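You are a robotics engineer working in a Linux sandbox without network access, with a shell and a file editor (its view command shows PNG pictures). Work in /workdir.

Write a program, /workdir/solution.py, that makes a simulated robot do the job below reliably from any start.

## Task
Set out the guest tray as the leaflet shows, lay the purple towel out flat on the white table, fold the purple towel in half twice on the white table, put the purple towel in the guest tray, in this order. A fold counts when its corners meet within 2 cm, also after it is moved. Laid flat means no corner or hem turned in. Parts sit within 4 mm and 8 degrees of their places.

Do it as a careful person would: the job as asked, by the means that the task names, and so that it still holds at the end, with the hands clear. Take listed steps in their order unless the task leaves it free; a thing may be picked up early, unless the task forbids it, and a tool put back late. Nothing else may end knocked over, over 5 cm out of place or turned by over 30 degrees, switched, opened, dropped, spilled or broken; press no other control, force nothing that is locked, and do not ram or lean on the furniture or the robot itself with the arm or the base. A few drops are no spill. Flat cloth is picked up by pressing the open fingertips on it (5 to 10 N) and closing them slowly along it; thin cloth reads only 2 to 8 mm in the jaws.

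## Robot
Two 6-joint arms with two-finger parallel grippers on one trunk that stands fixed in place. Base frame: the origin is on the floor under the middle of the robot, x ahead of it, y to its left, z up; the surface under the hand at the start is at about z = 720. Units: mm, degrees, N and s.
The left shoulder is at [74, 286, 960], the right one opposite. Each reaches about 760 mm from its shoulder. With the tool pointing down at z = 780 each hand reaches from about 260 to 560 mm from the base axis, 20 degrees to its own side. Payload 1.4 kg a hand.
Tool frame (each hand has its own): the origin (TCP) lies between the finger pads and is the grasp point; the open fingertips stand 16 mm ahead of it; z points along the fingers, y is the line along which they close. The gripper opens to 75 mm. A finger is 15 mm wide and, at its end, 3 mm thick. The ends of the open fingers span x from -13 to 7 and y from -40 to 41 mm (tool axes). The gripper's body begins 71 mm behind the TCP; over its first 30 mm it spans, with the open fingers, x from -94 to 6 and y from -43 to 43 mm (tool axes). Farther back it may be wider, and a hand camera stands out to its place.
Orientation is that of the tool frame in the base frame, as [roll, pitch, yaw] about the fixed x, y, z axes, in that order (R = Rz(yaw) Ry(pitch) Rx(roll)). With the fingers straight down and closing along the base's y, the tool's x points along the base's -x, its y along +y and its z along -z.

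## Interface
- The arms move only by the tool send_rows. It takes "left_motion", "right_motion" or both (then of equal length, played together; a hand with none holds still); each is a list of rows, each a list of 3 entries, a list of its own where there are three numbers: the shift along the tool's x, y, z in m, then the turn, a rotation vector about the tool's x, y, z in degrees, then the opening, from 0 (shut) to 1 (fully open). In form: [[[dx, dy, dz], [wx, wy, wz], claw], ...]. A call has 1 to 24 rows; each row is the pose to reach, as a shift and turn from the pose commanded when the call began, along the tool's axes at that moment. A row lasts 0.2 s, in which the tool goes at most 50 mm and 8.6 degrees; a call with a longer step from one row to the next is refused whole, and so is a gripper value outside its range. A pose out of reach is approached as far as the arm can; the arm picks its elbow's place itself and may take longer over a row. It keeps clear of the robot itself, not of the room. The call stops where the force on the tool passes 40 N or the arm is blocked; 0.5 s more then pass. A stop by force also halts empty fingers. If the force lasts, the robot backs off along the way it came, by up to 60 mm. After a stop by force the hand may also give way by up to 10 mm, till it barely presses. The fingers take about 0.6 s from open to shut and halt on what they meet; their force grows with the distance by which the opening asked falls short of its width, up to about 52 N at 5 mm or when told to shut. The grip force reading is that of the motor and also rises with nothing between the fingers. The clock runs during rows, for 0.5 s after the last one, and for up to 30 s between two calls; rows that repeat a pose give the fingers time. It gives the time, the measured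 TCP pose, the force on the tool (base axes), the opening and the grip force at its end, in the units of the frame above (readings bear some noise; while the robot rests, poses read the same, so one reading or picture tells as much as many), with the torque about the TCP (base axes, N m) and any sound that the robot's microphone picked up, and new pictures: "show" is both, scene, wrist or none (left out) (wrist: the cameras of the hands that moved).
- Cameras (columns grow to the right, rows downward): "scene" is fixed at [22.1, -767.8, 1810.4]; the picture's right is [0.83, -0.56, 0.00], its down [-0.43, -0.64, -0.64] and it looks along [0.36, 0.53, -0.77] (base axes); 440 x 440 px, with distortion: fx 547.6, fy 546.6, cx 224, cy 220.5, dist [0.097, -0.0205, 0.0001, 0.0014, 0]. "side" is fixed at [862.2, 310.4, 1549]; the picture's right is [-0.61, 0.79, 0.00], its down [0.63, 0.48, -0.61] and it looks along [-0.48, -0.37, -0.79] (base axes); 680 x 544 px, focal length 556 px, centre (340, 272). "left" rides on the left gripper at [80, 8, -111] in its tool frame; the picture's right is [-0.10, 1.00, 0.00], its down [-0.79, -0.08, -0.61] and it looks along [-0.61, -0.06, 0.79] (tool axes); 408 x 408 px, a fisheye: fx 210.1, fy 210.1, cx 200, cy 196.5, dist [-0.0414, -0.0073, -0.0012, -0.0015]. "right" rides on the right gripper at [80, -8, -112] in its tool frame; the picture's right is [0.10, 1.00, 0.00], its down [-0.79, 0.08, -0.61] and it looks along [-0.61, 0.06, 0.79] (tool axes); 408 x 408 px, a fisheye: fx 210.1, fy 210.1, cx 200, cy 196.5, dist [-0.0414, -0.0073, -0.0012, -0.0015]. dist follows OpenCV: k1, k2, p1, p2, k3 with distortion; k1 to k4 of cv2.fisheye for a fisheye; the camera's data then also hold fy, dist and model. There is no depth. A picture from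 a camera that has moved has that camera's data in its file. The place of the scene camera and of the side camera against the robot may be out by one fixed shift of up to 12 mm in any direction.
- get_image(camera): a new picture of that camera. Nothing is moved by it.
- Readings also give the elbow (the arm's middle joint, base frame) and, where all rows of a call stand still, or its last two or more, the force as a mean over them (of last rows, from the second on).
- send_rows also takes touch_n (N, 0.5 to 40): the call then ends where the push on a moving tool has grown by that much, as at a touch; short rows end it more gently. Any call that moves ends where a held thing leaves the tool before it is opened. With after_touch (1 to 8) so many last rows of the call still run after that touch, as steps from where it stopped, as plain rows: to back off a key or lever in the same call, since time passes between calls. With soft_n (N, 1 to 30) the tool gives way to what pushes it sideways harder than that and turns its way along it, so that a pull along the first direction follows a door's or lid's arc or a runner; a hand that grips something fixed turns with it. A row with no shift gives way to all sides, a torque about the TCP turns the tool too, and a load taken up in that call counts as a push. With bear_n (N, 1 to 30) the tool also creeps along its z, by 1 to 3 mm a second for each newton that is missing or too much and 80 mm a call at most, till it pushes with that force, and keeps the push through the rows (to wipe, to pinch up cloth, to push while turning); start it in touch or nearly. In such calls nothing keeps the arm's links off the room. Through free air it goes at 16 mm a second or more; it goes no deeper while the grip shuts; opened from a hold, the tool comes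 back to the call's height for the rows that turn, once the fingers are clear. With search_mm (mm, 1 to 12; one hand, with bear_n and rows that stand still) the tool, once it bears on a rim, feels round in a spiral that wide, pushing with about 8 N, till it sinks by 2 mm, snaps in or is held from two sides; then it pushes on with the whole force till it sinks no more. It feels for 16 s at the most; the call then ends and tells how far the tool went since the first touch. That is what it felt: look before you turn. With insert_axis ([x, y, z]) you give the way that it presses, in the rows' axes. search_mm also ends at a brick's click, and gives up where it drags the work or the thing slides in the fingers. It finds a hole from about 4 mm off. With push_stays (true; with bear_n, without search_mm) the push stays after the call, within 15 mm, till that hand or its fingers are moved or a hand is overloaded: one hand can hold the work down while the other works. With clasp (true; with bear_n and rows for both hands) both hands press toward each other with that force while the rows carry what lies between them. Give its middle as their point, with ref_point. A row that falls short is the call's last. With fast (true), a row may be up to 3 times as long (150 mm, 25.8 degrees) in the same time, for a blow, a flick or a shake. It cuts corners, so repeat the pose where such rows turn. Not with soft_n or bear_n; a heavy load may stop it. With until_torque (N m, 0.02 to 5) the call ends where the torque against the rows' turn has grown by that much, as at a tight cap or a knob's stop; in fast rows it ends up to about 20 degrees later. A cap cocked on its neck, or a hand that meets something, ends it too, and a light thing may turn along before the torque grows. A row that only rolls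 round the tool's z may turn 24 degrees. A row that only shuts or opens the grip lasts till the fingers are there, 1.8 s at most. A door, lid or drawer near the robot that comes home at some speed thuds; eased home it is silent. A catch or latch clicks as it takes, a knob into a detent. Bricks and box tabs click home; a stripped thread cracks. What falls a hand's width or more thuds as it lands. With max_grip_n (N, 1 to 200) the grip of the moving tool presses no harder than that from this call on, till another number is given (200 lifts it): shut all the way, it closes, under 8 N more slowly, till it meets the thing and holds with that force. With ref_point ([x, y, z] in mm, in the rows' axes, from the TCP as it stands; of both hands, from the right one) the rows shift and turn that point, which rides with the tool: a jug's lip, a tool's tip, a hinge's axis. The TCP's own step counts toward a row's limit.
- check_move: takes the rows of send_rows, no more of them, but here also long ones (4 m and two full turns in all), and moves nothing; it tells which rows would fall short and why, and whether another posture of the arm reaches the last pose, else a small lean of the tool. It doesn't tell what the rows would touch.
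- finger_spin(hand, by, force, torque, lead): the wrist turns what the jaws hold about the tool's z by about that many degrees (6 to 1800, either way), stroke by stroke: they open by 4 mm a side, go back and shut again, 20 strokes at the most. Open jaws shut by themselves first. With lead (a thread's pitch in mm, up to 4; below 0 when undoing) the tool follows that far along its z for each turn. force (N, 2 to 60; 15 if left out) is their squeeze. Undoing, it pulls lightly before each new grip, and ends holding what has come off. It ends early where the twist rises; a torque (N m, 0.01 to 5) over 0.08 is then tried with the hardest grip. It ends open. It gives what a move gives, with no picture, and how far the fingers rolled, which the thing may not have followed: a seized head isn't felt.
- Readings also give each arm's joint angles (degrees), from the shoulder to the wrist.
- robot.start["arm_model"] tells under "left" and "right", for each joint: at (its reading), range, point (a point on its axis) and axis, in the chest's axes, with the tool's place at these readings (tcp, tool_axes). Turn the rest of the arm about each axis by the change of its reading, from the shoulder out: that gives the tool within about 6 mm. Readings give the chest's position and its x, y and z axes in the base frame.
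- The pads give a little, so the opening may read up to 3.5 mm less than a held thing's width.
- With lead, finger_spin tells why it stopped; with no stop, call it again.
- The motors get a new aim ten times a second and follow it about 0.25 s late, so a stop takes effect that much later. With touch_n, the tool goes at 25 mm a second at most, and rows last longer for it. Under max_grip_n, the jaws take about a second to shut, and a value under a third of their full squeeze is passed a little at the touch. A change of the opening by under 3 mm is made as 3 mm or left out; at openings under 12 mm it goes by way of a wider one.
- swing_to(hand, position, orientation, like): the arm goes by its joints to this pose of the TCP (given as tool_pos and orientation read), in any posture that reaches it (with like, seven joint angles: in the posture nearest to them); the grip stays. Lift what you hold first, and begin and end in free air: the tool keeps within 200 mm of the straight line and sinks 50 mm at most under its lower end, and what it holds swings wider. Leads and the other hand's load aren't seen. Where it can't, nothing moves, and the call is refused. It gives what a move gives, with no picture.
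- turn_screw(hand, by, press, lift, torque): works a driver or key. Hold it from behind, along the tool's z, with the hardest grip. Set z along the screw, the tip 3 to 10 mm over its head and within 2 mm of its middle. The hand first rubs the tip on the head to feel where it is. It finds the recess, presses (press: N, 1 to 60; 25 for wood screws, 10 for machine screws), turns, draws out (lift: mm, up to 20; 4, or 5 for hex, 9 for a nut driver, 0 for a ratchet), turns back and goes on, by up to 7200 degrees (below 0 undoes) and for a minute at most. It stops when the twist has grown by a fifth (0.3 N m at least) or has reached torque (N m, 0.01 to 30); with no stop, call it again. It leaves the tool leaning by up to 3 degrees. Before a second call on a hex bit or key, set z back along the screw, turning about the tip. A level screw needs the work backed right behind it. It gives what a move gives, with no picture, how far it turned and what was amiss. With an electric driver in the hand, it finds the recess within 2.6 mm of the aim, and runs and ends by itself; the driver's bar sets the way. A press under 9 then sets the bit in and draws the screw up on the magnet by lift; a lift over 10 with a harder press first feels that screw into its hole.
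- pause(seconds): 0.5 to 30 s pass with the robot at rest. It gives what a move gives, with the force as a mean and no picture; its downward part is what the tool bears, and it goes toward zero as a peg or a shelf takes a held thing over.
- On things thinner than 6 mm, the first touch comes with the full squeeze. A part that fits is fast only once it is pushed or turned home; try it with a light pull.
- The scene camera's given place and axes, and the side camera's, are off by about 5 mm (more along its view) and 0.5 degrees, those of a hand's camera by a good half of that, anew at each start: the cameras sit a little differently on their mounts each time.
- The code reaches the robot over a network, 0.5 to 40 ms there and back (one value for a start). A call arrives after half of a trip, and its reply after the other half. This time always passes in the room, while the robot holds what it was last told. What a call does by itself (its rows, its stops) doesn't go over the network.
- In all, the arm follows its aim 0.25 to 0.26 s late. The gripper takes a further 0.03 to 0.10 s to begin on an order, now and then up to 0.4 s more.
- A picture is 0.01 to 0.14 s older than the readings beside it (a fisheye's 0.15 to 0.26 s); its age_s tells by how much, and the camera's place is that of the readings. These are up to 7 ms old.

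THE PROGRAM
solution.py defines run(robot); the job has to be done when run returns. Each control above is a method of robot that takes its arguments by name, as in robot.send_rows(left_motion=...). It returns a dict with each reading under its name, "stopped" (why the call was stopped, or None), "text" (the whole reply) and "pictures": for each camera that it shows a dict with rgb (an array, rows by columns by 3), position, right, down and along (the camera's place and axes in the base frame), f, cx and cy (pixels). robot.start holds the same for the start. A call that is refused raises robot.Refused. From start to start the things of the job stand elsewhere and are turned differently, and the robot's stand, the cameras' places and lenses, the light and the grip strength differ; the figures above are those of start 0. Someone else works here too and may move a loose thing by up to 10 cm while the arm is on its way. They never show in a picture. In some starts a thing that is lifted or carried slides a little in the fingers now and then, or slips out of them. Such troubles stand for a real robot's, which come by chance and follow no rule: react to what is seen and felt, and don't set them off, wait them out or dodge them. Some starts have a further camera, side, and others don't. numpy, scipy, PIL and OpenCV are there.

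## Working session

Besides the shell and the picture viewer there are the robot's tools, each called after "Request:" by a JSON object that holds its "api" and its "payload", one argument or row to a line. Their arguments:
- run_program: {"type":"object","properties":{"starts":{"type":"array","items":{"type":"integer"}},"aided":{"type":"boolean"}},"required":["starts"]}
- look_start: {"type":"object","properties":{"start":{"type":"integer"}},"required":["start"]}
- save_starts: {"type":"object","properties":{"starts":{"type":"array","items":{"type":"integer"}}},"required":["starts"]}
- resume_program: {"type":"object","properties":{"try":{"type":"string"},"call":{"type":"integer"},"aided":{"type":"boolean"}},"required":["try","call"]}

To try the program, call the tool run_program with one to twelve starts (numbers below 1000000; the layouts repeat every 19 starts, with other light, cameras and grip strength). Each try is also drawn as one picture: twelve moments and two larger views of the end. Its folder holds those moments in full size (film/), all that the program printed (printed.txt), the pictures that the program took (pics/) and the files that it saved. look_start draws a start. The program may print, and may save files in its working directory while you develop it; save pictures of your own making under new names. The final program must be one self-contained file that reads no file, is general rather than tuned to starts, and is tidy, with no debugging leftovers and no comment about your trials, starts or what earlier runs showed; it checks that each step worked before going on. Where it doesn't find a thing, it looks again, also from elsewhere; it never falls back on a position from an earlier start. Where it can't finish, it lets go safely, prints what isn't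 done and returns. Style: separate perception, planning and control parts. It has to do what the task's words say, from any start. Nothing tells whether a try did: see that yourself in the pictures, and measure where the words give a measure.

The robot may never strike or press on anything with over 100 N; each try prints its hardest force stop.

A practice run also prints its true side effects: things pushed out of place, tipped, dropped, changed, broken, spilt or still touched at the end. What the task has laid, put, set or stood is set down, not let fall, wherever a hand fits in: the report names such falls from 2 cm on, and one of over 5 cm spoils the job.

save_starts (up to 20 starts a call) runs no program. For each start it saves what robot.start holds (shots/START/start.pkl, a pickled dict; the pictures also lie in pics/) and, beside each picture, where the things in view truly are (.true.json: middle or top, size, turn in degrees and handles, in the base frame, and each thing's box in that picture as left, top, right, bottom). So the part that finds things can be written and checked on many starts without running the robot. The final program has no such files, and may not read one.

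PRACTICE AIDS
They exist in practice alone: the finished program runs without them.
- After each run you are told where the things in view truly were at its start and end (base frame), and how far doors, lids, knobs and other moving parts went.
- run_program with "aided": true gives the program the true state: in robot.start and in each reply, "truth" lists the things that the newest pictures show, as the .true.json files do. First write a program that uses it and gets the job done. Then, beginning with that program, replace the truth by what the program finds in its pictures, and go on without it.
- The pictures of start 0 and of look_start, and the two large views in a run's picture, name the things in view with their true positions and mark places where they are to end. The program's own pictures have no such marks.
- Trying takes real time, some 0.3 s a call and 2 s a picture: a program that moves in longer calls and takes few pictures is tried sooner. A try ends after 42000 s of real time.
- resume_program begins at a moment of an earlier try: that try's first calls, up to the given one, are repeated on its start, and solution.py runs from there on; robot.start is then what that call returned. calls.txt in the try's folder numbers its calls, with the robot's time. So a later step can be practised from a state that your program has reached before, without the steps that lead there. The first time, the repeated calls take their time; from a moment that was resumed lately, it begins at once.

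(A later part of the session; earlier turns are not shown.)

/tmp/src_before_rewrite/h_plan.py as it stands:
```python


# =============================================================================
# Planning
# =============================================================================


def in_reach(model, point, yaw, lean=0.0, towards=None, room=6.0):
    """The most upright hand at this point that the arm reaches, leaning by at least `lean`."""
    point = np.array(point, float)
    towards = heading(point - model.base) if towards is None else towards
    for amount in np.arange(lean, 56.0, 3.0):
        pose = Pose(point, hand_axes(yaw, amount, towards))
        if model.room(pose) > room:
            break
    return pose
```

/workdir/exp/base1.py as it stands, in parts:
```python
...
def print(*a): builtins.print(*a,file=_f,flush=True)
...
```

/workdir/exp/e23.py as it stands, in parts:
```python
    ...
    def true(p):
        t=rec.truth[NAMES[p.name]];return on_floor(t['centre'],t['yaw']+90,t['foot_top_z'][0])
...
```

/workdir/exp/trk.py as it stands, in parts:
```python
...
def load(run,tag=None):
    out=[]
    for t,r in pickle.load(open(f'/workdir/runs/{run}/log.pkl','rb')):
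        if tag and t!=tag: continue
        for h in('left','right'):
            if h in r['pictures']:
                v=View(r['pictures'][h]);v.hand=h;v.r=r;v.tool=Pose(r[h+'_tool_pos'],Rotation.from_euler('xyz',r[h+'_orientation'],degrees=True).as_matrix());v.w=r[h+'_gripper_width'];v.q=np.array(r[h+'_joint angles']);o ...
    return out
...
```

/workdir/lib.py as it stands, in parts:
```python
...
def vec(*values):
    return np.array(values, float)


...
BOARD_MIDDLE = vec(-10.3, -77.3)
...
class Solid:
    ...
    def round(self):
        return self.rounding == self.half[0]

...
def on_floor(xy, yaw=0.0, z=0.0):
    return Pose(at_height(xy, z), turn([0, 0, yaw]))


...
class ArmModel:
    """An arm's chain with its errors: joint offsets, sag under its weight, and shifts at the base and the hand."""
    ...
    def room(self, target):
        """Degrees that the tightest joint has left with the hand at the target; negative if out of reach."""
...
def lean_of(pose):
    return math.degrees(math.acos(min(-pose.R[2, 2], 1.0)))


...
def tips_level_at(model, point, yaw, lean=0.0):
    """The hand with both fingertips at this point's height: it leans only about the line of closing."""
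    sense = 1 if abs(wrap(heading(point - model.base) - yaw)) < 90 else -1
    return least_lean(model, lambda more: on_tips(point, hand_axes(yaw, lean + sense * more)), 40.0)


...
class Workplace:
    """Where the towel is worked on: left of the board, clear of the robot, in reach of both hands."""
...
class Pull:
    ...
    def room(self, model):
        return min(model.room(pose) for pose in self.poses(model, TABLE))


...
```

```bash
cd /workdir && cat exp/e34.py && cat exp/dev.py
```

```text
TUNE={"sweep":(22,15),('bite',1):30,('bite',2):44,('outside',1):18,('outside',2):18,('stripe',1):7,('stripe',-1):3,'per height':1.5,
 ('right',1):(12,30,27,55,.4,16.5),('left',1):(0,20,3,43,.85,12),('right',2):(25,26,-4,0,0,12),('left',2):(-20,26,-1,0,0,12),
 ('back',1,1):0,('back',1,-1):0,('back',2,-1):5,('back',2,1):1,('tip',-1):36,('tip',1):36,('tilt',1):0,('tilt',2):5,('level',1):1,('level',2):2,
 ('outside',4):14,('level',4):7,('tilt',4):7}
def fake_towel(rec,w,scene,kind):
        C=[np.array(rec.truth['purple towel']['own_corners'])[:,:2]];p=w.place
        def rect(c,hx,hy,h=0,hems=(True,False)): return Outline([np.array(c)+turned(vec(a*hx,b*hy),h) for a,b in((1,-1),(1,1),(-1,1),(-1,-1))],1,hems)
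        S=rect((392,p.turned[1]),68,102,0,(False,True))
        seq=[Outline(C[0],1,(True,False)),rect((p.near+205,p.middle),205,135),rect((394,p.middle),102,135),rect((432,p.middle+90),102,135,-43),rect(p.turned,135,102,4,(False,True)),S]
        seq+=[S]*5 if kind=='B' else [rect((439,p.stacked[1]+35),68,102,44,(False,True))]+[rect(p.stacked,102,68,3)]*5
        if C[0][:2,0].mean()<p.far-30: seq.insert(1,rect((p.far-120,p.middle),120,135))
        globals()['find_towel']=lambda *a:seq.pop(0)
        ClothSight.corner=ClothSight.edge=ClothSight.stripe=lambda *a,**k:None;scene.look=lambda a:a.picture()
def stage(w,tag):
    L,R=w.left,w.right;L.picture();trace(tag,R.tip,R.width,L.tip,L.width,L.force,R.force,truth=True)
def trial_b(w,t,bite,extra,pressed):
    TUNE['bite',4]=bite;body=w.body;lying=135-.85*bite
    e=Edge(t,4,[End(w.right,t.near_right,-1,90.,25,32),End(w.left,t.near_left,1,90.,-20,28)]);w.take_edge(e);stage(w,'held')
    rest={x:x.arm.tip[:2]+e.way*(345-(w.left.tip[0]+w.right.tip[0])/2) for x in e.ends};start={x:x.arm.tip for x in e.ends}
    def P(x,p): return tips_at(x.arm.model,p,e.yaw(x),x.lean)
    body.move({x.arm:[P(x,start[x]+at_height(e.way*a,u)*lying) for a,u in((.08,.15),(.55,.75),(.9,1.25),(.9,1.7))]+[P(x,at_height(rest[x]+e.way*(lying+extra),TABLE+1.7*lying))] for x in e.ends},stride=22,swing=6,dwell=2)
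    body.robot.get_image(camera='scene');stage(w,'over')
    body.move({x.arm:[P(x,at_height(rest[x]+e.way*(lying+extra)*a,TABLE+u*lying)) for a,u in((1,1.3),(.62,.9),(.25,.5),(0,.24))] for x in e.ends},stride=14,swing=5,dwell=1);stage(w,'down')
    def Q(x,o): return tilted(P(x,at_height(rest[x]-e.way*(o-12)/2,TABLE+7)),e.way,7)
    if pressed: w.press({x.arm:Q(x,12) for x in e.ends},PULL_PRESS)
    else: body.move({x.arm:[Q(x,12).shifted(UP*10)] for x in e.ends},rows=2,dwell=1)
    w.spread({x.arm:Q(x,56) for x in e.ends},56);body.shift([w.left,w.right],UP*80)
def trial_c(w,t,bite,inside,bay):
    body=w.body;L,R=w.left,w.right;o=bite+14;ways={R:t.ahead,L:-t.ahead};edge={R:t.near_left,L:t.far_left};yaw={R:90,L:-90};lean={R:15,L:10};h=heading(t.ahead)
    poses={a:tilted(tips_level_at(a.model,at_height(edge[a]+ways[a]*(bite-o/2)-t.left*inside,TABLE+7),h+yaw[a],lean[a]),ways[a],7) for a in(L,R)}
    for a in(L,R): a.move(poses[a].shifted(UP*90),poses[a].shifted(UP*25),opening=o,dwell=2)
    body.settle({a:p.shifted(UP*15) for a,p in poses.items()},tolerance=2.,tries=2);w.press(poses,PINCH_PRESS)
    goals={a:[a.stand.shifted(at_height(ways[a]*(o-12)*.45,0))] for a in poses}
    for _ in range(3):
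        if not body.move(goals,rows=8,dwell=1,opening=0,press=PINCH_PRESS): break
        for a in poses: a.aim.opening=a.width
    body.shift([L,R],UP*4,rows=2,opening=0,press=0);stage(w,'held')
    lying=135-inside;start={a:a.tip for a in poses};span=(L.tip-R.tip)[:2]@t.ahead
    def P(a,p,h): return tilted(tips_at(a.model,p,h+yaw[a],lean[a]),direction(h)*(1 if a is R else -1),7)
    def B(a,y,z,out=0): return P(a,bay.outward(((span/2+out)*(1 if a is L else -1),y,z)),bay.yaw)
    first=-78;rest=72-inside
    body.move({a:[P(a,start[a]+at_height(-t.left*k,u)*lying,h) for k,u in((.05,.2),(.45,.75),(.75,1.2),(.75,1.65))]+[B(a,first+8,1.5*lying)] for a in poses},stride=22,swing=6,dwell=2)
    body.robot.get_image(camera='scene');stage(w,'over')
    body.move({a:[B(a,rest+(first+8-rest)*k,u*lying) for k,u in((1,1.05),(.62,.72),(.25,.4),(0,.2))] for a in poses},stride=14,swing=5,dwell=1);stage(w,'down')
    w.press({a:B(a,rest,7) for a in poses},PULL_PRESS);w.spread({a:B(a,rest,7,(o-12)*.45) for a in poses},o);body.shift([L,R],UP*90)
def experiment(robot):
    rec,body,scene,L,R=begin(robot)
    w=TowelWork(body,scene)
    k={0:0,2:1,3:2,4:3,5:4,6:0,7:1,8:2,9:3,10:4,13:0,16:1}.get(START%19,0)
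    BV=[(55,15,1),(42,15,1),(55,30,0)]
    if rec.fake: fake_towel(rec,w,scene,'B' if k<3 else 'C')
    say('variant',(-1,k),'yb',w.place.board_side)
    w.park_right()
    t=w.lay_flat();rec.towel('FLAT')
    t=w.fold_once(t);rec.towel('FOLD1')
    t=w.turn_doubled(t);rec.towel('TURNED')
    t=w.fold_again(t);rec.towel('FOLD2')
    if k<3:
        for n in range(2):
            say('use B%d'%((k+n)%3));trial_b(w,t,*BV[(k+n)%3]);w.park_right();t=w.survey(4,(400,));rec.towel('AGAIN')
    else:
        t=w.turn_stack(t);rec.towel('STACKED');v=(30,45)[k-3]
        say('use C%d'%v);trial_c(w,t,48,v,on_floor(t.middle,0,TABLE));w.park_right();t=w.survey(4,(400,));rec.towel('AGAIN')
# ---------------------------------------------------------------- development harness
import os, pickle, builtins, traceback
np.set_printoptions(precision=1, suppress=True, linewidth=220)
START = int(os.getcwd().split('start')[-1].split('_')[0]) if 'start' in os.getcwd() else 0
VARIANT = START // 19
_out = open('out.txt', 'w') if 'runs' in os.getcwd() else None
def say(*a): builtins.print(*a, file=_out, flush=True)
def wall():
    open('.t', 'w').write('x'); return os.stat('.t').st_mtime
class Recorder:
    def __init__(s, robot):
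        s.robot = robot; s.start = robot.start; s.Refused = robot.Refused; s.truth = {}; s.n = 0; s.t0 = wall(); s.f = open('log.pkl', 'wb'); s.clock = 0
        s.keep('start', {}, robot.start)
    def keep(s, name, kw, res):
        for t in res.get('truth', []): s.truth[t['name']] = t
        s.clock = res.get('clock', s.clock)
        pickle.dump((name, kw, res), s.f); s.f.flush(); return res
    def __getattr__(s, name):
        def call(**kw):
            s.n += 1
            res = s.keep(name, kw, getattr(s.robot, name)(**kw))
            odd = [f'{k}:{str(v)[:70]}' for k, v in res.items() if ('short' in k or 'sound' in k or 'reach' in k) and v]
            if res.get('stopped') or odd: say(f'   #{s.n} t={s.clock}', (res.get('stopped') or '')[:90], odd or '')
            return res
        return call
    def mark(s, *a): say(f'#{s.n} t={s.clock:.0f} w={wall() - s.t0:.0f}', *a)
    def state(s, body, scene):
        pickle.dump(dict(n=s.n, tray=(scene.tray.p, scene.tray.R), board=(scene.board.p, scene.board.R), truth=s.truth, start={k: v for k, v in s.start.items()},
                         **{a.side: (a.aim.pose.p, a.aim.pose.R, a.aim.opening, a.aim.press, a.aim.slack, a.model.errors, a.model.sightings, a.mount.p, a.mount.R) for a in (body.left, body.right)}), open(f'state{s.n}.pkl', 'wb'))
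    def towel(s, tag='', cam=None):
        if cam: s.get_image(camera=cam)
        t = s.truth['purple towel']; C = np.array(t['own_corners'])
        s.mark('TOWEL', tag, C.astype(int).tolist(), 'sides', np.linalg.norm(C - np.roll(C, -1, 0), axis=1).astype(int), 'top', t['top_z'], 'open', t['lies_open']); return C
REC = []
def fmt(a):
    if isinstance(a, (tuple, list)) and any(isinstance(b, np.ndarray) for b in a): return ' '.join(fmt(b) for b in a) + ' |'
    return str(np.round(a).astype(int).tolist()).replace(' ', '') if isinstance(a, np.ndarray) else str(a).replace(', ', ',')
NAMES={'shampoo bottle':'small shampoo bottle','conditioner bottle':'small conditioner bottle','body wash bottle':'small body wash bottle','lotion bottle':'small lotion bottle','soap dish':'china soap dish','soap':'guest soap','jar':'cotton pad jar','lid':'wooden jar lid'}
def trace(*a, truth=False, part=None):
    t = REC[0].truth.get('purple towel') if truth else None; more = ['TRUE', fmt(np.array(t['own_corners'])), t['lies_open']] if t else []
    if part is not None and NAMES[part.name] in REC[0].truth:
        q = REC[0].truth[NAMES[part.name]]; T = REC[0].truth['bamboo guest tray']['centre']; c = at_height(q['centre'], q['foot_top_z'][0])
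        more = ['| err', fmt(part.pose.outward(UP * part.shape.height / 2) - q['centre']), 'seat', fmt(c - at_height(T, 0) - part.seat), 'tilt', q['tilt']]
    REC[0].mark(*[fmt(round(b, 1) if isinstance(b, float) else b) for b in a], *more)
def keep_tags(rec, scene):
    tags = {}; look = scene.look
    def tagged(arm):
        v = look(arm); import sys; f = sys._getframe(2); w = f.f_locals.get('self'); p = f.f_locals.get('wanted') or f.f_locals.get('part') or getattr(w, 'load', None)
        if arm.side == 'right':
            tags[rec.n] = (f.f_code.co_name, p and p.name, v.camera.p, v.camera.R, v.mount.p, v.mount.R, v.opening, arm.pose.p, arm.pose.R, scene.tray.p, dict(rec.truth)); pickle.dump(tags, open('tags.pkl', 'wb'))
        return v
    scene.look = tagged
def begin(robot, teach=('left', 'right')):
    rec = Recorder(robot); REC[:] = [rec]; body = Body(rec); scene = Scene(body); L, R = body.left, body.right
    if rec.truth:
        t = rec.truth['bamboo guest tray']['centre']; scene.tray = on_floor(t); scene.board = scene.tray @ on_floor(BOARD_MIDDLE)
    rec.fake = getattr(type(robot), 'fake', False)
    if rec.fake: scene.sight_tray = lambda arm: True; scene.look = lambda arm: arm.picture()
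    scene.find_tray(); T = scene.tray.p
    def P(x, y, z, *a): return Pose((T[0] + x, T[1] + y, z), hand_axes(*a))
    if 'left' in teach:
        scene.teach(L, [in_reach(L.model, (T[0] + x, T[1] + y, z), yaw, lean) for x, y, z, yaw, lean in ((-20, 150, 890, -70, 10), (70, 130, 860, -20, 15), (20, 110, 900, 50, 0))])
    L.move(Pose((330, max(T[1] + 450, 250), 930), hand_axes(0, 10)))
    if 'right' in teach:
        scene.teach(R, [in_reach(R.model, (T[0] + x, T[1] + y, z), yaw, lean) for x, y, z, yaw, lean in ((0, -120, 930, 0, 10), (0, -60, 880, -60, 0), (20, 0, 880, 30, 20), (-30, 130, 880, 80, 25))])
    rec.mark('taught')
    return rec, body, scene, L, R
def resumed(robot, path):
    S = pickle.load(open(path, 'rb')); now = robot.start; rec = Recorder(robot); REC[:] = [rec]; rec.start = S['start']; rec.truth = {**S['truth'], **rec.truth}; rec.fake = False
    body = Body(rec); scene = Scene(body); scene.tray = Pose(*S['tray']); scene.board = Pose(*S['board'])
    for a in (body.left, body.right):
        v = S[a.side]; a.aim = Aim(Pose(v[0], v[1]), v[2], slack=v[4]); a.model.errors, a.model.sightings, a.mount = v[5], v[6], Pose(v[7], v[8])
    body.pause(0.5)
    return rec, body, scene, body.left, body.right
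def run(robot):
    try: experiment(robot)
    except Exception: say('CRASH', *[l.split(', ', 1)[-1][:150] for l in traceback.format_exc().split('\n')[1:] if l.startswith('  File') or not l.startswith(' ')][-6:]); builtins.print('failed, see out.txt')
```

```bash
cd /workdir && cat src/j_control.py src/k_scene.py src/h_plan.py
```

```text
# =============================================================================
# Control: moving the true hands through the world
# =============================================================================

MOST_ROWS = 24
JOINT_STEP = vec(7.5, 7.5, 7.5, 7.5, 7.5, 10.0)


class Trouble(Exception):
    """A step did not work."""


def in_steps(starts, waypoints, stride, swing, least=1):
    """Poses for one row each, taking several hands together in straight lines through their waypoints."""
    rows = []
    for goals in waypoints:
        steps = [start.step_to(goal) for start, goal in zip(starts, goals)]
        count = max(least, *[math.ceil(max(norm(step[:3]) / stride, norm(step[3:]) / swing)) for step in steps])
        rows += [[start.blend(goal, (k + 1) / count) for start, goal in zip(starts, goals)] for k in range(count)]
        starts = goals
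    return rows


@dataclass
class Aim:
    """What an arm is told: the pose as its motors read it, the opening, and how hard the fingertips press down.

    `wish` is the true pose that this is meant to bring about, `slack` the side of its friction that each joint
    is on, and `spare` what else its aim needs to be ahead of it.
    """

    pose: Pose
    opening: float
    press: float = 0.0
    wish: Pose = None
    slack: np.ndarray = 0.0
    spare: np.ndarray = 0.0
    rows: int = 1


class Body:
    """The robot's controls, with its latest readings."""

    def __init__(self, robot):
        self.robot = robot
        self.left, self.right = Arm(self, "left"), Arm(self, "right")
        self.take(robot.start)

    def take(self, readings):
        self.readings = readings
        for arm in (self.left, self.right):
            arm.joints = arm.model.joints_of(readings, arm.side)
            arm.width = float(readings[arm.side + "_gripper_width"])
            arm.force = np.array(readings[arm.side + "_force"], float)

    def send(self, aims, **options):
        """Sends {arm: [aim for each row]}; gives why the call ended early, or None."""
        motions = {arm.side + "_motion": arm.rows_for(own) for arm, own in aims.items()}
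        self.take(self.robot.send_rows(**motions, **options))
        ended = self.readings["stopped"] or next((key for key in self.readings if "out of reach" in key), None)
        for arm, own in aims.items():
            arm.aim = own[-1]
            if ended:
                arm.aim = Aim(read_pose(self.readings, arm.side), own[-1].opening)
        return ended

    def move(self, goals, stride=35.0, swing=7.0, rows=1, dwell=0, opening=None, press=None, **options):
        """Takes {arm: [waypoints]} together in straight lines, in at least so many rows, while the opening and
        the press change evenly to the given ones. Gives why that ended early, or None."""
        arms = list(goals)
        count = max(len(own) for own in goals.values())
        waypoints = [[own[min(k, len(own) - 1)] for own in goals.values()] for k in range(count)]
        starts = [arm.stand for arm in arms]
        path = in_steps(starts, waypoints, stride, swing)
        if len(path) < rows:
            path = [[start.blend(goal, (k + 1) / rows) for start, goal in zip(starts, waypoints[-1])] for k in range(rows)]
        ramp = np.r_[np.arange(1, len(path) + 1) / len(path), np.ones(dwell)]
        path += [path[-1]] * dwell
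        wishes = {}
        for k, arm in enumerate(arms):
            openings = arm.aim.opening + (0 if opening is None else opening - arm.aim.opening) * ramp
            presses = arm.aim.press + (0 if press is None else press - arm.aim.press) * ramp
            wishes[arm] = list(zip([poses[k] for poses in path], openings, presses))
        done, ended = 0, None
        while done < len(path) and not ended:
            aims = {arm: [arm.aim] for arm in arms}
            for together in zip(*[arm.aims_for(wishes[arm][done:done + MOST_ROWS]) for arm in arms]):
                parts = in_steps([own[-1].pose for own in aims.values()], [[aim.pose for aim in together]], 48.0, 8.4,
                                 min(max(aim.rows for aim in together), 8))
                if len(aims[arms[0]]) + len(parts) > MOST_ROWS + 1:
                    break
                for k, (own, aim) in enumerate(zip(aims.values(), together)):
                    own += [replace(aim, pose=poses[k]) for poses in parts]
                done += 1
            ended = self.send({arm: own[1:] for arm, own in aims.items()}, **options)
        return ended

    def settle(self, goals, tolerance=1.0, tries=3, **options):
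        """Takes out what the soft joints leave of the way to {arm: pose}."""
        for _ in range(tries):
            off = {arm: [goal] for arm, goal in goals.items() if norm((arm.pose.p - goal.p) * vec(1, 1, 0.5)) > tolerance}
            if off:
                self.move(off, dwell=1, **options)

    def shift(self, arms, shift, **options):
        return self.move({arm: [arm.stand.shifted(shift)] for arm in arms}, **options)

    def jaws(self, arms, opening, **options):
        """Takes the fingers there with the hands at rest."""
        return self.send({arm: [replace(arm.aim, opening=opening)] for arm in arms}, **options)

    def pause(self, seconds):
        self.take(self.robot.pause(seconds=seconds))


class Arm:
    """One arm, spoken to in poses of its true hand in the world."""

    def __init__(self, body, side):
        start = body.robot.start
        self.body, self.side = body, side
        self.model = ArmModel(start, side)
        self.given_mount = read_pose(start, side).inverse() @ camera_pose(start["pictures"][side])
        self.mount = self.given_mount
        self.mount_errors, self.whites = [], []
        self.joints = self.width = self.force = None
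        self.aim = Aim(read_pose(start, side), FULL_OPENING)

    @property
    def pose(self):
        return self.model.true_chain(self.joints)[0]

    @property
    def tip(self):
        return self.pose.outward(UP * FINGERTIP)

    @property
    def stand(self):
        """Where the next move starts. Pressed fingertips stick, so their place tells little about the aim."""
        return self.aim.wish if self.aim.press else self.pose

    def aims_for(self, wishes):
        """Aims that take the true hand from where it is through these (pose, opening, press).

        Each joint keeps the lead that its aim has over it in free air. The lead is changed by what
        friction takes where the joint turns back, and by what the joint gives under the press.
        """
        model, joints, slack, spare = self.model, self.joints, self.aim.slack, self.aim.spare
        if self.aim.press:
            joints = self._joints_for(self.aim.wish, joints)
        else:
            told = model.solve(self.aim.pose, joints, model.chain)
            spare = 0.0 if told is None else told - joints - model.lead(joints, slack, 0.0)
        aims = []
        for pose, opening, press in wishes:
            before, joints = joints, self._joints_for(pose, joints)
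            slack = np.clip(slack + (joints - before) / 0.15, -1, 1)
            told = model.chain(joints + spare + model.lead(joints, slack, press))[0]
            rows = int(np.max(np.abs(joints - before) / JOINT_STEP) + 0.9) or 1
            aims.append(Aim(told, opening, press, pose, slack, spare, rows))
        return aims

    def _joints_for(self, pose, near):
        """Where the arm is too short for the pose, the hand leans outward till it gets there."""
        outward = direction(heading(pose.p - self.model.base))
        for lean in range(0, 50, 2):
            joints = self.model.solve(Pose(pose.p, turn(vec(outward[1], -outward[0], 0) * lean) @ pose.R), near)
            if joints is not None and self.model.to_stops(joints)[2:4].min() > 1.0:
                return joints
        raise Trouble(f"the {self.side} hand can't reach {np.round(pose.p)}")

    def move(self, *waypoints, **options):
        return self.body.move({self: waypoints}, **options)

    def shift(self, shift, **options):
        return self.move(self.stand.shifted(shift), **options)

    def settle(self, goal, **options):
        self.body.settle({self: goal}, **options)

    def jaws(self, opening, **options):
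        return self.body.jaws([self], opening, **options)

    def ease_to(self, goal, tries=4):
        """Comes to a pose finely: each joint arrives the way that it will go on turning when the hand sinks."""
        for _ in range(tries):
            joints = self._joints_for(goal, self.joints)
            higher = self._joints_for(goal.shifted(UP * 3), joints)
            run_up = self.model.true_chain(higher + np.where(higher - joints > 0.01, 0.4, -0.4))[0]
            ended = self.move(run_up, run_up, goal, stride=12, dwell=2)
            trace("  ease", goal.step_to(self.pose) * 10)  #dev
            if norm(self.pose.p - goal.p) > 10:
                ended = ended or "something is in its way"
            if ended or norm((self.pose.p - goal.p)[:2]) < 0.6:
                break
        return ended

    def can_reach(self, *waypoints):
        """Whether the robot would let the hand go through these poses to the last one."""
        aims = self.aims_for([(pose, self.aim.opening, 0.0) for pose in waypoints[-MOST_ROWS:]])
        reply = self.body.robot.check_move(**{self.side + "_motion": self.rows_for(aims)})
        "short" in reply["text"] and trace("  reach", reply["text"][26:150])  #dev
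        return not any("would fall short" in key for key in reply)

    def rows_for(self, aims):
        steps = [self.aim.pose.inverse() @ aim.pose for aim in aims]
        return [[(step.p / 1000).tolist(), turn_vector(step.R).tolist(), float(np.clip(aim.opening / FULL_OPENING, 0, 1))]
                for step, aim in zip(steps, aims)]

    def learn_touch(self, z):
        """The fingertips stand on something of this height."""
        before = self.pose
        self.model.learn_height(self.joints, vec(-6 * np.sign(before.R[2, 0]), 0, FINGERTIP), z)
        self.aim.wish = self.pose @ before.inverse() @ self.stand

    def picture(self):
        picture = self.body.robot.get_image(camera=self.side)["pictures"][self.side]
        return View(picture, self.pose @ self.mount, self.mount, self.width, self.whites)

    def learn_mount(self, view):
        errors = measure_mount(view, self.given_mount)
        if errors is not None:
            self.mount_errors.append(errors)
            self.mount = view.mount = self.given_mount.nudged(np.median(self.mount_errors, axis=0))


# =============================================================================
# The job: finding the tray, and teaching each arm where it truly is
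# =============================================================================


class Scene:
    """Where the tray and its board are. Every picture that shows the tray refines the model of its arm."""

    def __init__(self, body):
        self.body = body
        self.tray = self.board = None

    def look(self, arm):
        view = arm.picture()
        fit = fit_tray(view, self.tray, vec(3, 3, 3, 0.6, 0.6, 0.6), (5, 3, 2, 2))
        if fit.share < 0.4 and fit.agreeing < 150 and self._find_moved_tray(view):
            return view
        if fit.agreeing > 45 and fit.share > 0.4:
            view.camera = view.camera.nudged(fit.values)
            arm.model.learn(arm.joints, arm.mount, view.camera, fit.information)
        return view

    def _find_moved_tray(self, view):
        rough = search_tray(view, self.tray.yaw + np.arange(-30.0, 31.0, 5.0))
        if rough is None:
            return False
        fit = fit_tray(view, rough, vec(15, 15, 1, 0.2, 0.2, 4), (10, 7, 5, 3, 2, 2))
        if fit.agreeing < 150 or fit.share < 0.6:
            return False
        tray = view.camera @ view.camera.nudged(fit.values).inverse() @ rough
        self.tray = on_floor(tray.outward(UP * TRAY_TOP), tray.yaw)
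        return True

    def sight_tray(self, arm):
        """Teaches an arm that may still be far off; tells whether its picture showed the tray."""
        view = arm.picture()
        arm.learn_mount(view)
        tray = self.tray or search_tray(view)
        if tray is None:
            return False
        for start in (view.camera, match_tray_area(view, tray)):
            view.camera = start
            for reaches in ((12, 9, 7, 5, 3, 2), (4, 3, 2, 2)):
                fit = fit_tray(view, tray, vec(60, 60, 60, 10, 10, 10), reaches)
                view.camera = view.camera.nudged(fit.values)
            if fit.agreeing > 130 and fit.share > 0.55:
                if self.tray is None:
                    self.tray, self.board = tray, tray @ on_floor(BOARD_MIDDLE)
                arm.model.learn(arm.joints, arm.mount, view.camera, fit.information)
                return True
        return False

    def find_tray(self):
        left, right = self.body.left, self.body.right
        if self.sight_tray(left) or self.sight_tray(right):
            return
        for y in (-200.0, -350.0, -80.0):
            right.move(Pose((380, y, 980), hand_axes()), dwell=2)
            if self.sight_tray(right):
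                return
        raise Trouble("the tray isn't found")

    def teach(self, arm, poses):
        seen = 0
        for pose in poses:
            if arm.model.room(pose) > 5:
                arm.move(pose, dwell=2)
                seen += self.sight_tray(arm)
        if seen < 2:
            raise Trouble(f"the {arm.side} hand's camera doesn't show the tray clearly")


# =============================================================================
# Planning: hand poses
# =============================================================================


def least_lean(model, pose_at, most=50.0):
    """The pose_at(lean) with the least lean that the arm reaches with room to spare, or else the roomiest."""
    rooms = []
    for lean in np.arange(0.0, most + 1, 5.0):
        rooms.append(model.room(pose_at(lean)))
        if rooms[-1] > 5:
            low, high = max(lean - 5, 0), lean
            while high - low > 1:
                middle = (low + high) / 2
                low, high = (low, middle) if model.room(pose_at(middle)) > 5 else (middle, high)
            return pose_at(high)
    return pose_at(5.0 * np.argmax(rooms))


def lean_of(pose):
    return math.degrees(math.acos(min(-pose.R[2, 2], 1.0)))


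def leaning_out(model, point, axes, lean):
    """These axes with the fingers swung away from the arm's shoulder."""
    outward = direction(heading(point - model.base))
    return turn(vec(outward[1], -outward[0], 0) * lean) @ axes


def in_reach(model, point, yaw, lean=0.0):
    """The hand at this point, leaning outward as far as the arm needs."""
    point = np.array(point, float)
    return least_lean(model, lambda more: Pose(point, leaning_out(model, point, hand_axes(yaw, lean), more)))


def on_tips(point, axes):
    return Pose(point - axes[:, 2] * FINGERTIP + UP * 6 * abs(axes[2, 0]), axes)


def tips_at(model, point, yaw, lean=0.0):
    """The hand with its fingertips at this point, leaning outward as far as the arm needs."""
    return least_lean(model, lambda more: on_tips(point, leaning_out(model, point, hand_axes(yaw, lean), more)))


def tips_level_at(model, point, yaw, lean=0.0):
    """The hand with both fingertips at this point's height: it leans only about the line of closing."""
    sense = 1 if abs(wrap(heading(point - model.base) - yaw)) < 90 else -1
    return least_lean(model, lambda more: on_tips(point, hand_axes(yaw, lean + sense * more)), 40.0)
```

```bash
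cd /workdir && python t94.py 040 | tail -60; ls runs | grep 040; cat runs/040_start143/out.txt; cat dry.py
```

```text
B0  133  h w9.1/9.2 x74+0-4-7 y-42-1+0-5      o z113-11-17-39 x-19+18+29+41 y-1+4-21 d x51+7+21+17 y-45+2+8-8   dx+15+16+13 dy+0+9-10 z+0+8+17 10>28
B0  136  h w11.5/14.6 x63+0-2-5 y-56-1+2+0    o z100-22-41-59 x14-4+1+5 y-6-9-19 d x86-12-18-25 y-47-3-5-10 dx-13-20-27 dy-3-6-10 z+6+10+7 19>41
B0  139  h w10.6/9.9 x74+0-3-8 y-31+0+0-6     o z113-13-28-41 x-13+8+23+25 y-5-6-21 d x80-2-12-15 y-24-4-10-20 dx-3-15-17 dy-3-9-19 z+5+12+19 13>21
B0  141  h w13.1/10.3 x76+0-1-6 y-28+2+3+3    o z106-26-39-50 x-11+6+14+25 y+2+1-1 d x88-2-9-15 y-31+1+1+0    dx-1-10-16 dy+1+0+0 z+4+13+20 17>30
B0  146  h w9.2/9.0 x77+0-2-10 y-31-1+0-2     o z112-7-18-39 x-1+6+17+30 y+8+10-2 d x75+9+2-6 y-38+9+9+0     dx+7+0-7 dy+10+11+0 z+5+11+19 7>23
B1  133  h w6.3/9.1 x108-10-23-39 y-34+1-5-6  o z135+4-21-58 x-18+6+14+52 y+3+1-9 d x60-3+17-1 y-37+2-10-9   dx-4+30+13 dy+3-6-6 z+0+25+42 28>56
B1  135  h w6.8/7.8 x111+1-6-42 y-38+0-2-20   o z137-15-16-70 x-5+5+22+8 y-3-4-30 d x99+8+8-27 y-39-3+0-23   dx+8+7-28 dy-2+1-22 z+4+10+8 15>56
B1  139  h w9.5/9.1 x89+0+0-1 y-27-1+0-1      o z121-16-35-47 x-12+17+26+32 y+0+8+6 d x93-2+0+1 y-29-3+5+4     dx-2-2-1 dy-3+5+4 z+5+12+19 21>16
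B1  140  h w8.8/8.0 x84+5+5+0 y-43+1+1-2      o z122+4-22-29 x-7+8+26+39 y+9-3-13 d x83+20+5+6 y-36+9-3-13   dx+19+4+0 dy+9-2-11 z+1+11+19 13>26
B1  146  h w7.7/9.2 x95+0-4-12 y-35-1-1-3     o z120+8-16-48 x-3+11+22+32 y+3+4-3 d x96+3+3-7 y-30+0-2-8     dx+3+1-11 dy+0-3-9 z+4+11+16 23>40
B1  149  h w8.1/6.5 x102+3+1-15 y-43+2+3-8    o z135-6-11-42 x-3+7+21+35 y+6+7-17 d x105+2+7-14 y-38+3+4-23  dx+2+6-16 dy+4+6-22 z+5+11+14 9>35
B2  135  h w10.2/10.8 x79-1-2-3 y-34-1-1-2    o z118-16-16-68 x-14+6+27+14 y+5+3-8 d x83+4+0-1 y-38+9+9+0     dx+3-2+0 dy+9+10+1 z+4+9+0 56>59
B2  136  h w10.9/9.0 x64+2-1-7 y-39-1+0-5     o z102-14-35-38 x-7+6+17+20 y+9+4-3 d x73-8-7-12 y-49+12+12+2  dx-7-7-15 dy+12+12+1 z+6+11+14 10>19
B2  140  h w9.4/9.2 x69+0-1-3 y-39-2-1-1      o z107-5-26-31 x7+17+32+36 y-13-5-8 d x81-7-6-7 y-28-9-7-9     dx-6-7-9 dy-8-6-9 z+1+11+19 26>22
B2  141  h w11.9/8.8 x69+2+0-3 y-36+1+2-3     o z109-17-25-33 x-19+4+20+32 y-7-5-17 d x82-14-12-14 y-30-8-2-13 dx-15-16-18 dy-9-3-14 z+5+12+20 7>17
B2  149  h w9.0/13.3 x89-2-4-15 y-32+0+1-4    o z129-17-23-54 x-18+8+40+28 y+5+6-20 d x86-2+5-9 y-24+0+3-8     dx-4-3-12 dy+0+2-12 z+5+11+0 35>52
C30 137  h w0.0/7.6 x150-12-8-19 y105+3-16-11 o z196-157-153-166 x198-72-64-69 y-22-38-36 d x187-60-53-63 y90-20-36-35 dx-66-79-85 dy+82+83+95 z+0+3+8 12>129
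C30 142  h w8.4/11.2 x128+4+6-9 y7+0-1-13     o z4-10-34-32 x129+2+2-22 y+0-1-7  d x133+3+4-9 y10+0+0-6     dx-2-2-3 dy-1+1+0 z+5+14+27 24>26
C45 138  h w9.6/11.1 x147+2-14-24 y30-1+8+15  o z3-13-29-32 x144-2-19-29 y+1+7+14 d x146+2-13-28 y24+0+8+13  dx+1+1-4 dy-1+0+7 z+5+13+20 9>9
runs/040_start143/out.txt1748, in teach <run_path>.Trouble: the left hand's camera doesn't show the tray clearly
040_start133
040_start135
040_start136
040_start137
040_start138
040_start139
040_start140
040_start141
040_start142
040_start143
040_start146
040_start149
CRASH line 2355, in run line 2405, in experiment line 2341, in begin line 1748, in teach <run_path>.Trouble: the left hand's camera doesn't show the tray clearly 
"""kinematic dry run: python dry.py start [start...]"""
import sys,os,json,glob,pickle,runpy
from lib import *
class Refused(Exception): pass
class Fake:
    Refused=Refused;fake=True
    def __init__(s,k):
        s.start=pickle.load(open(f'/workdir/shots/{k%19}/start.pkl','rb'));T={}
        for f in glob.glob(f'/workdir/shots/{k%19}/pics/*.true.json'):
            for t in json.load(open(f))['things']: T[t['name']]=t
        s.start['truth']=list(T.values());s.start['stopped']=None;s.r={k:v for k,v in s.start.items() if k!='truth'};s.m={h:ArmModel(s.start,h) for h in('left','right')}
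    def send_rows(s,**kw):
        r=dict(s.r);n=0
        for h in s.m:
            rows=kw.get(h+'_motion')
            if not rows: continue
            n=len(rows);assert n<=24
            p0=read_pose(r,h);last=Pose();q=s.m[h].joints_of(r,h)
            for d,w,g in rows:
                P=Pose(np.array(d)*1000,turn(w));st=last.step_to(P);assert norm(st[:3])<50 and norm(st[3:])<8.6,st;last=P
                qq=q;q=s.m[h].solve(p0@P,q,s.m[h].chain);assert q is not None,(h,qq,(p0@P).p,d);lim=s.m[h].limits
                if (q<lim[:,0]+2).any() or (q>lim[:,1]-2).any(): s.limit(h,q,(p0@P).p)
            P=p0@P;r[h+'_tool_pos']=P.p;r[h+'_orientation']=Rotation.from_matrix(P.R).as_euler('xyz',degrees=True);r[h+'_joint angles']=np.insert(q,2,0);r[h+'_gripper_width']=max(g*75,15.)
        r['clock']+=n*.2+.5;s.r=r;return r
    def limit(s,h,q,p):
        if s.r['clock']!=getattr(s,'lc',-1) and getattr(s,'nl',0)<3: print('   LIMIT',round(s.r['clock']),h,q.round(),p.round());s.nl=getattr(s,'nl',0)+1
        s.lc=s.r['clock']
    def check_move(s,**kw): return {'text':''}
    def pause(s,seconds): return s.r
    def get_image(s,camera): return {'pictures':{camera:s.start['pictures'][camera]}}
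for k in map(int,sys.argv[1:]):
    d=f'/workdir/tmp/dry_start{k}';os.makedirs(d,exist_ok=True);os.chdir(d);print('=====',k)
    runpy.run_path('/workdir/solution.py')['run'](Fake(k))
```

```bash
cd /workdir && cat src/a_geometry.py src/g_kinematics.py && cat > t95.py <<'E'
import pickle,json,glob
from lib import *
for k in range(19):
    st=pickle.load(open(f'shots/{k}/start.pkl','rb'));T={}
    for f in glob.glob(f'shots/{k}/pics/*.true.json'):
        for t in json.load(open(f))['things']: T[t['name']]=t
    t=np.array(T['bamboo guest tray']['centre']);bay=t[:2]+vec(0,57);board=on_floor(t)@on_floor(BOARD_MIDDLE);p=Workplace(board)
    M={h:ArmModel(st,h) for h in('left','right')};out=[]
    for far in('left','right'):
        row=[]
        for h,yaw in(('left',-90),('right',90)):
            s=61 if h==far else -61
            for pt in(vec(p.stacked[0]+s,p.stacked[1]+22,727),vec(bay[0]+s,bay[1]-70,830),vec(bay[0]+s,bay[1]+27,741)):
                P=tips_level_at(M[h],pt,yaw,0);row.append('%2d%s'%(lean_of(P),'' if M[h].room(P)>4 else '!'))
            row.append('/')
        out.append(' '.join(row))
    print(k,bay.round(),round(p.board_side),p.stacked.round(),'Lfar:',out[0],' Rfar:',out[1])
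E
python t95.py
```

```text
import math
from dataclasses import dataclass, replace

import cv2
import numpy as np
from scipy import ndimage, optimize
from scipy.spatial.transform import Rotation

# =============================================================================
# Geometry
# =============================================================================

UP = np.array([0.0, 0.0, 1.0])
FINGERS_DOWN = np.diag([-1.0, 1.0, -1.0])


def vec(*values):
    return np.array(values, float)


def norm(v):
    return float(np.linalg.norm(v))


def unit(v):
    return np.asarray(v, float) / max(norm(v), 1e-9)


def at_height(xy, z):
    return vec(xy[0], xy[1], z)


def heading(v):
    return math.degrees(math.atan2(v[1], v[0]))


def direction(degrees):
    return vec(math.cos(math.radians(degrees)), math.sin(math.radians(degrees)))


def wrap(degrees, period=360.0):
    return (degrees + period / 2) % period - period / 2


def turn(rotation_vector):
    """Rotation matrix of a rotation vector in degrees."""
    return cv2.Rodrigues(np.radians(np.asarray(rotation_vector, float)))[0]


def turn_vector(matrix):
    return Rotation.from_matrix(matrix).as_rotvec(degrees=True)


def hand_axes(yaw=0.0, lean=0.0, towards=None):
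    """Fingers down, turned by yaw, their tips then swung by lean to the heading `towards`."""
    way = direction(yaw if towards is None else towards)
    return turn(vec(way[1], -way[0], 0.0) * lean) @ turn([0, 0, yaw]) @ FINGERS_DOWN


class Pose:
    """A rigid frame: place p in mm and axes R as columns."""

    def __init__(self, p=(0.0, 0.0, 0.0), R=None):
        self.p = np.array(p, float)
        self.R = np.eye(3) if R is None else np.array(R, float)

    def __matmul__(self, other):
        return Pose(self.p + self.R @ other.p, self.R @ other.R)

    def inverse(self):
        return Pose(-self.R.T @ self.p, self.R.T)

    def outward(self, points):
        return np.asarray(points, float) @ self.R.T + self.p

    def inward(self, points):
        return (np.asarray(points, float) - self.p) @ self.R

    def shifted(self, shift):
        return Pose(self.p + shift, self.R)

    def nudged(self, step):
        """Shifted by step[:3] and turned about its own origin by step[3:], in outer axes."""
        return Pose(self.p + step[:3], turn(step[3:]) @ self.R)

    def step_to(self, other):
        return np.r_[other.p - self.p, turn_vector(other.R @ self.R.T)]

    def blend(self, other, share):
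        return self.nudged(self.step_to(other) * share)

    @property
    def yaw(self):
        return heading(self.R[:, 0])


# =============================================================================
# The arm's model: kinematics, and how far the true hand is from the read one
# =============================================================================


def read_pose(readings, side):
    axes = Rotation.from_euler("xyz", readings[side + "_orientation"], degrees=True).as_matrix()
    return Pose(readings[side + "_tool_pos"], axes)


class ArmModel:
    """An arm's chain with its errors: joint offsets, sag under its weight, and shifts at the base and the hand."""

    SPREAD = np.r_[[5.0], [3.0] * 5, [0.7] * 3, [15.0] * 3, [4.0] * 3, [1.0] * 3]
    USUAL = np.r_[np.zeros(6), 1.0, -1.3, 1.3, np.zeros(9)]
    UNEXPLAINED = np.diag(vec(0.6, 0.6, 0.6, 0.12, 0.12, 0.12) ** 2)
    FRICTION_LAG = vec(0.16, 0.43, 0.33, 0.16, 0.2, 0.27)
    # The readings are unreliable near a straight elbow and near the stop of the wrist's pitch.
    KEEP_OFF = np.array([[0, 0], [0, 0], [39, 0], [0, -6], [0, 0], [0, 0]])
    STIFFNESS = vec(80.0, 70.0, 80.0, 22.0, 16.0, 16.0)

    def __init__(self, start, side):
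        model = start["arm_model"][side]
        self.moving = [i for i, axis in enumerate(model["axis"]) if norm(axis) > 0.5]
        self.zero = np.array(model["at"])[self.moving]
        self.limits = np.array(model["range"])[self.moving] + self.KEEP_OFF
        self.points = np.array(model["point"])[self.moving]
        self.axes = np.array([unit(model["axis"][i]) for i in self.moving])
        self.chest = Pose(start["chest position"], np.array(start["chest axes"]).T)
        self.tool = Pose(model["tcp"], Rotation.from_matrix(np.array(model["tool_axes"]).T).as_matrix())
        self.errors = self.USUAL.copy()
        self.sightings = []

    @property
    def base(self):
        return self.chest.outward(self.points[0])

    def chain(self, joints):
        """The read pose of the hand, and a point on each joint's axis with that axis."""
        frame, points, axes = self.chest, [], []
        for point, axis, angle in zip(self.points, self.axes, joints - self.zero):
            points.append(frame.outward(point))
            axes.append(frame.R @ axis)
            rotation = turn(axis * angle)
            frame = frame @ Pose(point - rotation @ point, rotation)
        return frame @ self.tool, np.array(points), np.array(axes)

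    def true_chain(self, joints, errors=None):
        errors = self.errors if errors is None else errors
        hand, points, axes = self.chain(joints)
        levers = np.array([points[4], points[4], hand.p]) - points[1:4]
        weight = (axes[1:4, 1] * levers[:, 0] - axes[1:4, 0] * levers[:, 1]) / 300.0
        hand, points, axes = self.chain(joints + errors[:6] + np.r_[0, weight * errors[6:9], 0, 0])
        return hand.shifted(errors[9:12]) @ Pose(errors[12:15], turn(errors[15:])), points + errors[9:12], axes

    def lead(self, joints, slack, press):
        """Degrees by which the aim must be ahead of each joint, against its friction and to press down."""
        hand, points, axes = self.chain(joints)
        torques = -press * np.cross(axes, hand.outward(UP * FINGERTIP) - points)[:, 2] / 1000
        return self.FRICTION_LAG * slack + np.degrees(torques / self.STIFFNESS)

    def solve(self, target, joints, chain=None):
        """Joint angles near the given ones that put the hand at the target; None if there are none."""
        for _ in range(25):
            hand, points, axes = (chain or self.true_chain)(joints)
            miss = hand.step_to(target)
            if norm(miss) < 0.03:
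                return joints
            slopes = np.vstack([np.radians(np.cross(axes, hand.p - points)).T, axes.T])
            step = np.linalg.solve(slopes.T @ slopes + 1e-3 * np.eye(6), slopes.T @ miss)
            joints = joints + step * min(1.0, 25.0 / np.abs(step).max())
        return None

    def room(self, target):
        """Degrees that the tightest joint has left with the hand at the target; negative if out of reach."""
        outward = heading(target.p - self.base)
        sense = self.axes[0, 2]
        rest = self.zero[0] + sense * wrap(outward - heading(self.tool.p - self.points[0]))
        roll = self.zero[5] + np.sign(self.axes[5, 2]) * wrap(
            heading(target.R[:, 1]) - heading(self.tool.R[:, 1]) - sense * (rest - self.zero[0]))
        joints = self.solve(target, vec(rest, 35.0, 90.0, 45.0, 90.0, roll))
        if joints is None:
            return -1.0
        return self.to_stops(joints).min()

    def to_stops(self, joints):
        """Degrees that each joint has left, whether it is where it reads or where it seems to be."""
        both = np.array([joints, joints + self.errors[:6]])
        return np.minimum(both - self.limits[:, 0], self.limits[:, 1] - both).min(axis=0)

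    def joints_of(self, readings, side):
        """Joint angles that agree with the finer reading of the tool's pose."""
        rough = np.array(readings[side + "_joint angles"], float)[self.moving]
        fine = self.solve(read_pose(readings, side), rough, self.chain)
        return rough if fine is None else fine

    def learn(self, joints, mount, camera, information):
        """Takes in a camera pose that a picture has shown."""
        covariance = 0.5 * np.linalg.inv(information + 1e-5 * np.eye(6)) + self.UNEXPLAINED
        weight = np.linalg.cholesky(np.linalg.inv(covariance)).T
        self._refit(lambda errors: weight @ (self.true_chain(joints, errors)[0] @ mount).step_to(camera))

    def learn_height(self, joints, point, z):
        """Takes in the height at which a point of the hand has touched."""
        self._refit(lambda errors: (z - self.true_chain(joints, errors)[0].outward([point])[:, 2]) / 0.7)

    def _refit(self, miss):
        steps = 0.05 * np.eye(len(self.errors))
        for _ in range(3):
            here = miss(self.errors)
            slopes = np.stack([(here - miss(self.errors + step)) / 0.05 for step in steps], axis=1)
            newest = (slopes, here + slopes @ self.errors)
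            rows = np.vstack([s[0] for s in self.sightings + [newest]] + [np.diag(1 / self.SPREAD)])
            sides = np.concatenate([s[1] for s in self.sightings + [newest]] + [self.USUAL / self.SPREAD])
            self.errors = np.linalg.lstsq(rows, sides, rcond=None)[0]
        self.sightings.append(newest)
0 [405. -55.] 51 [380. 176.] Lfar:  0 36 11 / 21  0  0 /  Rfar:  0 13  0 / 40!  0  0 /
1 [355. -55.] 51 [380. 176.] Lfar:  0 25  0 / 21  0  0 /  Rfar:  0  6  0 / 40!  0  0 /
2 [ 355. -105.] 1 [380. 126.] Lfar:  0 35 11 / 10  0  0 /  Rfar:  0 17  0 / 31  0  0 /
3 [ 355. -205.] -99 [380.  60.] Lfar:  0  0! 32 /  0  0  0 /  Rfar:  0 38 13 / 16  0  0 /
4 [ 355. -105.] 1 [380. 126.] Lfar:  0 35 11 / 10  0  0 /  Rfar:  0 17  0 / 31  0  0 /
5 [ 355. -155.] -49 [380.  76.] Lfar:  0  0! 21 /  0  0  0 /  Rfar:  0 27  3 / 20  0  0 /
6 [ 355. -105.] 1 [380. 126.] Lfar:  0 35 11 / 10  0  0 /  Rfar:  0 17  0 / 31  0  0 /
7 [355.  -5.] 101 [380. 226.] Lfar:  0 14  0 / 32  0  0 /  Rfar:  0  0  0 /  0!  0  0 /
8 [ 355. -105.] 1 [380. 126.] Lfar:  0 35 11 / 10  0  0 /  Rfar:  0 17  0 / 31  0  0 /
9 [455.  -5.] 101 [410. 226.] Lfar:  0 40! 18 / 36  0  0 /  Rfar:  0 10  0 /  0! 14 26 /
10 [ 355. -155.] -49 [380.  76.] Lfar:  0  0! 21 /  0  0  0 /  Rfar:  0 27  3 / 20  0  0 /
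11 [ 355. -105.] 1 [380. 126.] Lfar:  0 35 11 / 10  0  0 /  Rfar:  0 17  0 / 31  0  0 /
12 [ 355. -105.] 1 [380. 126.] Lfar:  0 35 11 / 10  0  0 /  Rfar:  0 17  0 / 31  0  0 /
13 [ 355. -105.] 1 [380. 126.] Lfar:  0 35 11 / 10  0  0 /  Rfar:  0 17  0 / 31  0  0 /
14 [ 355. -105.] 1 [380. 126.] Lfar:  0 35 11 / 10  0  0 /  Rfar:  0 17  0 / 31  0  0 /
15 [ 405. -155.] -49 [380.  76.] Lfar:  0  0! 33 /  0  0  0 /  Rfar:  0 33  9 / 20  0  0 /
16 [355.  -5.] 101 [380. 226.] Lfar:  0 14  0 / 32  0  0 /  Rfar:  0  0  0 /  0!  0  0 /
17 [ 355. -155.] -49 [380.  76.] Lfar:  0  0! 21 /  0  0  0 /  Rfar:  0 28  3 / 20  0  0 /
18 [355.  -5.] 101 [380. 226.] Lfar:  0 14  0 / 32  0  0 /  Rfar:  0  0  0 /  0!  0  0 /
```

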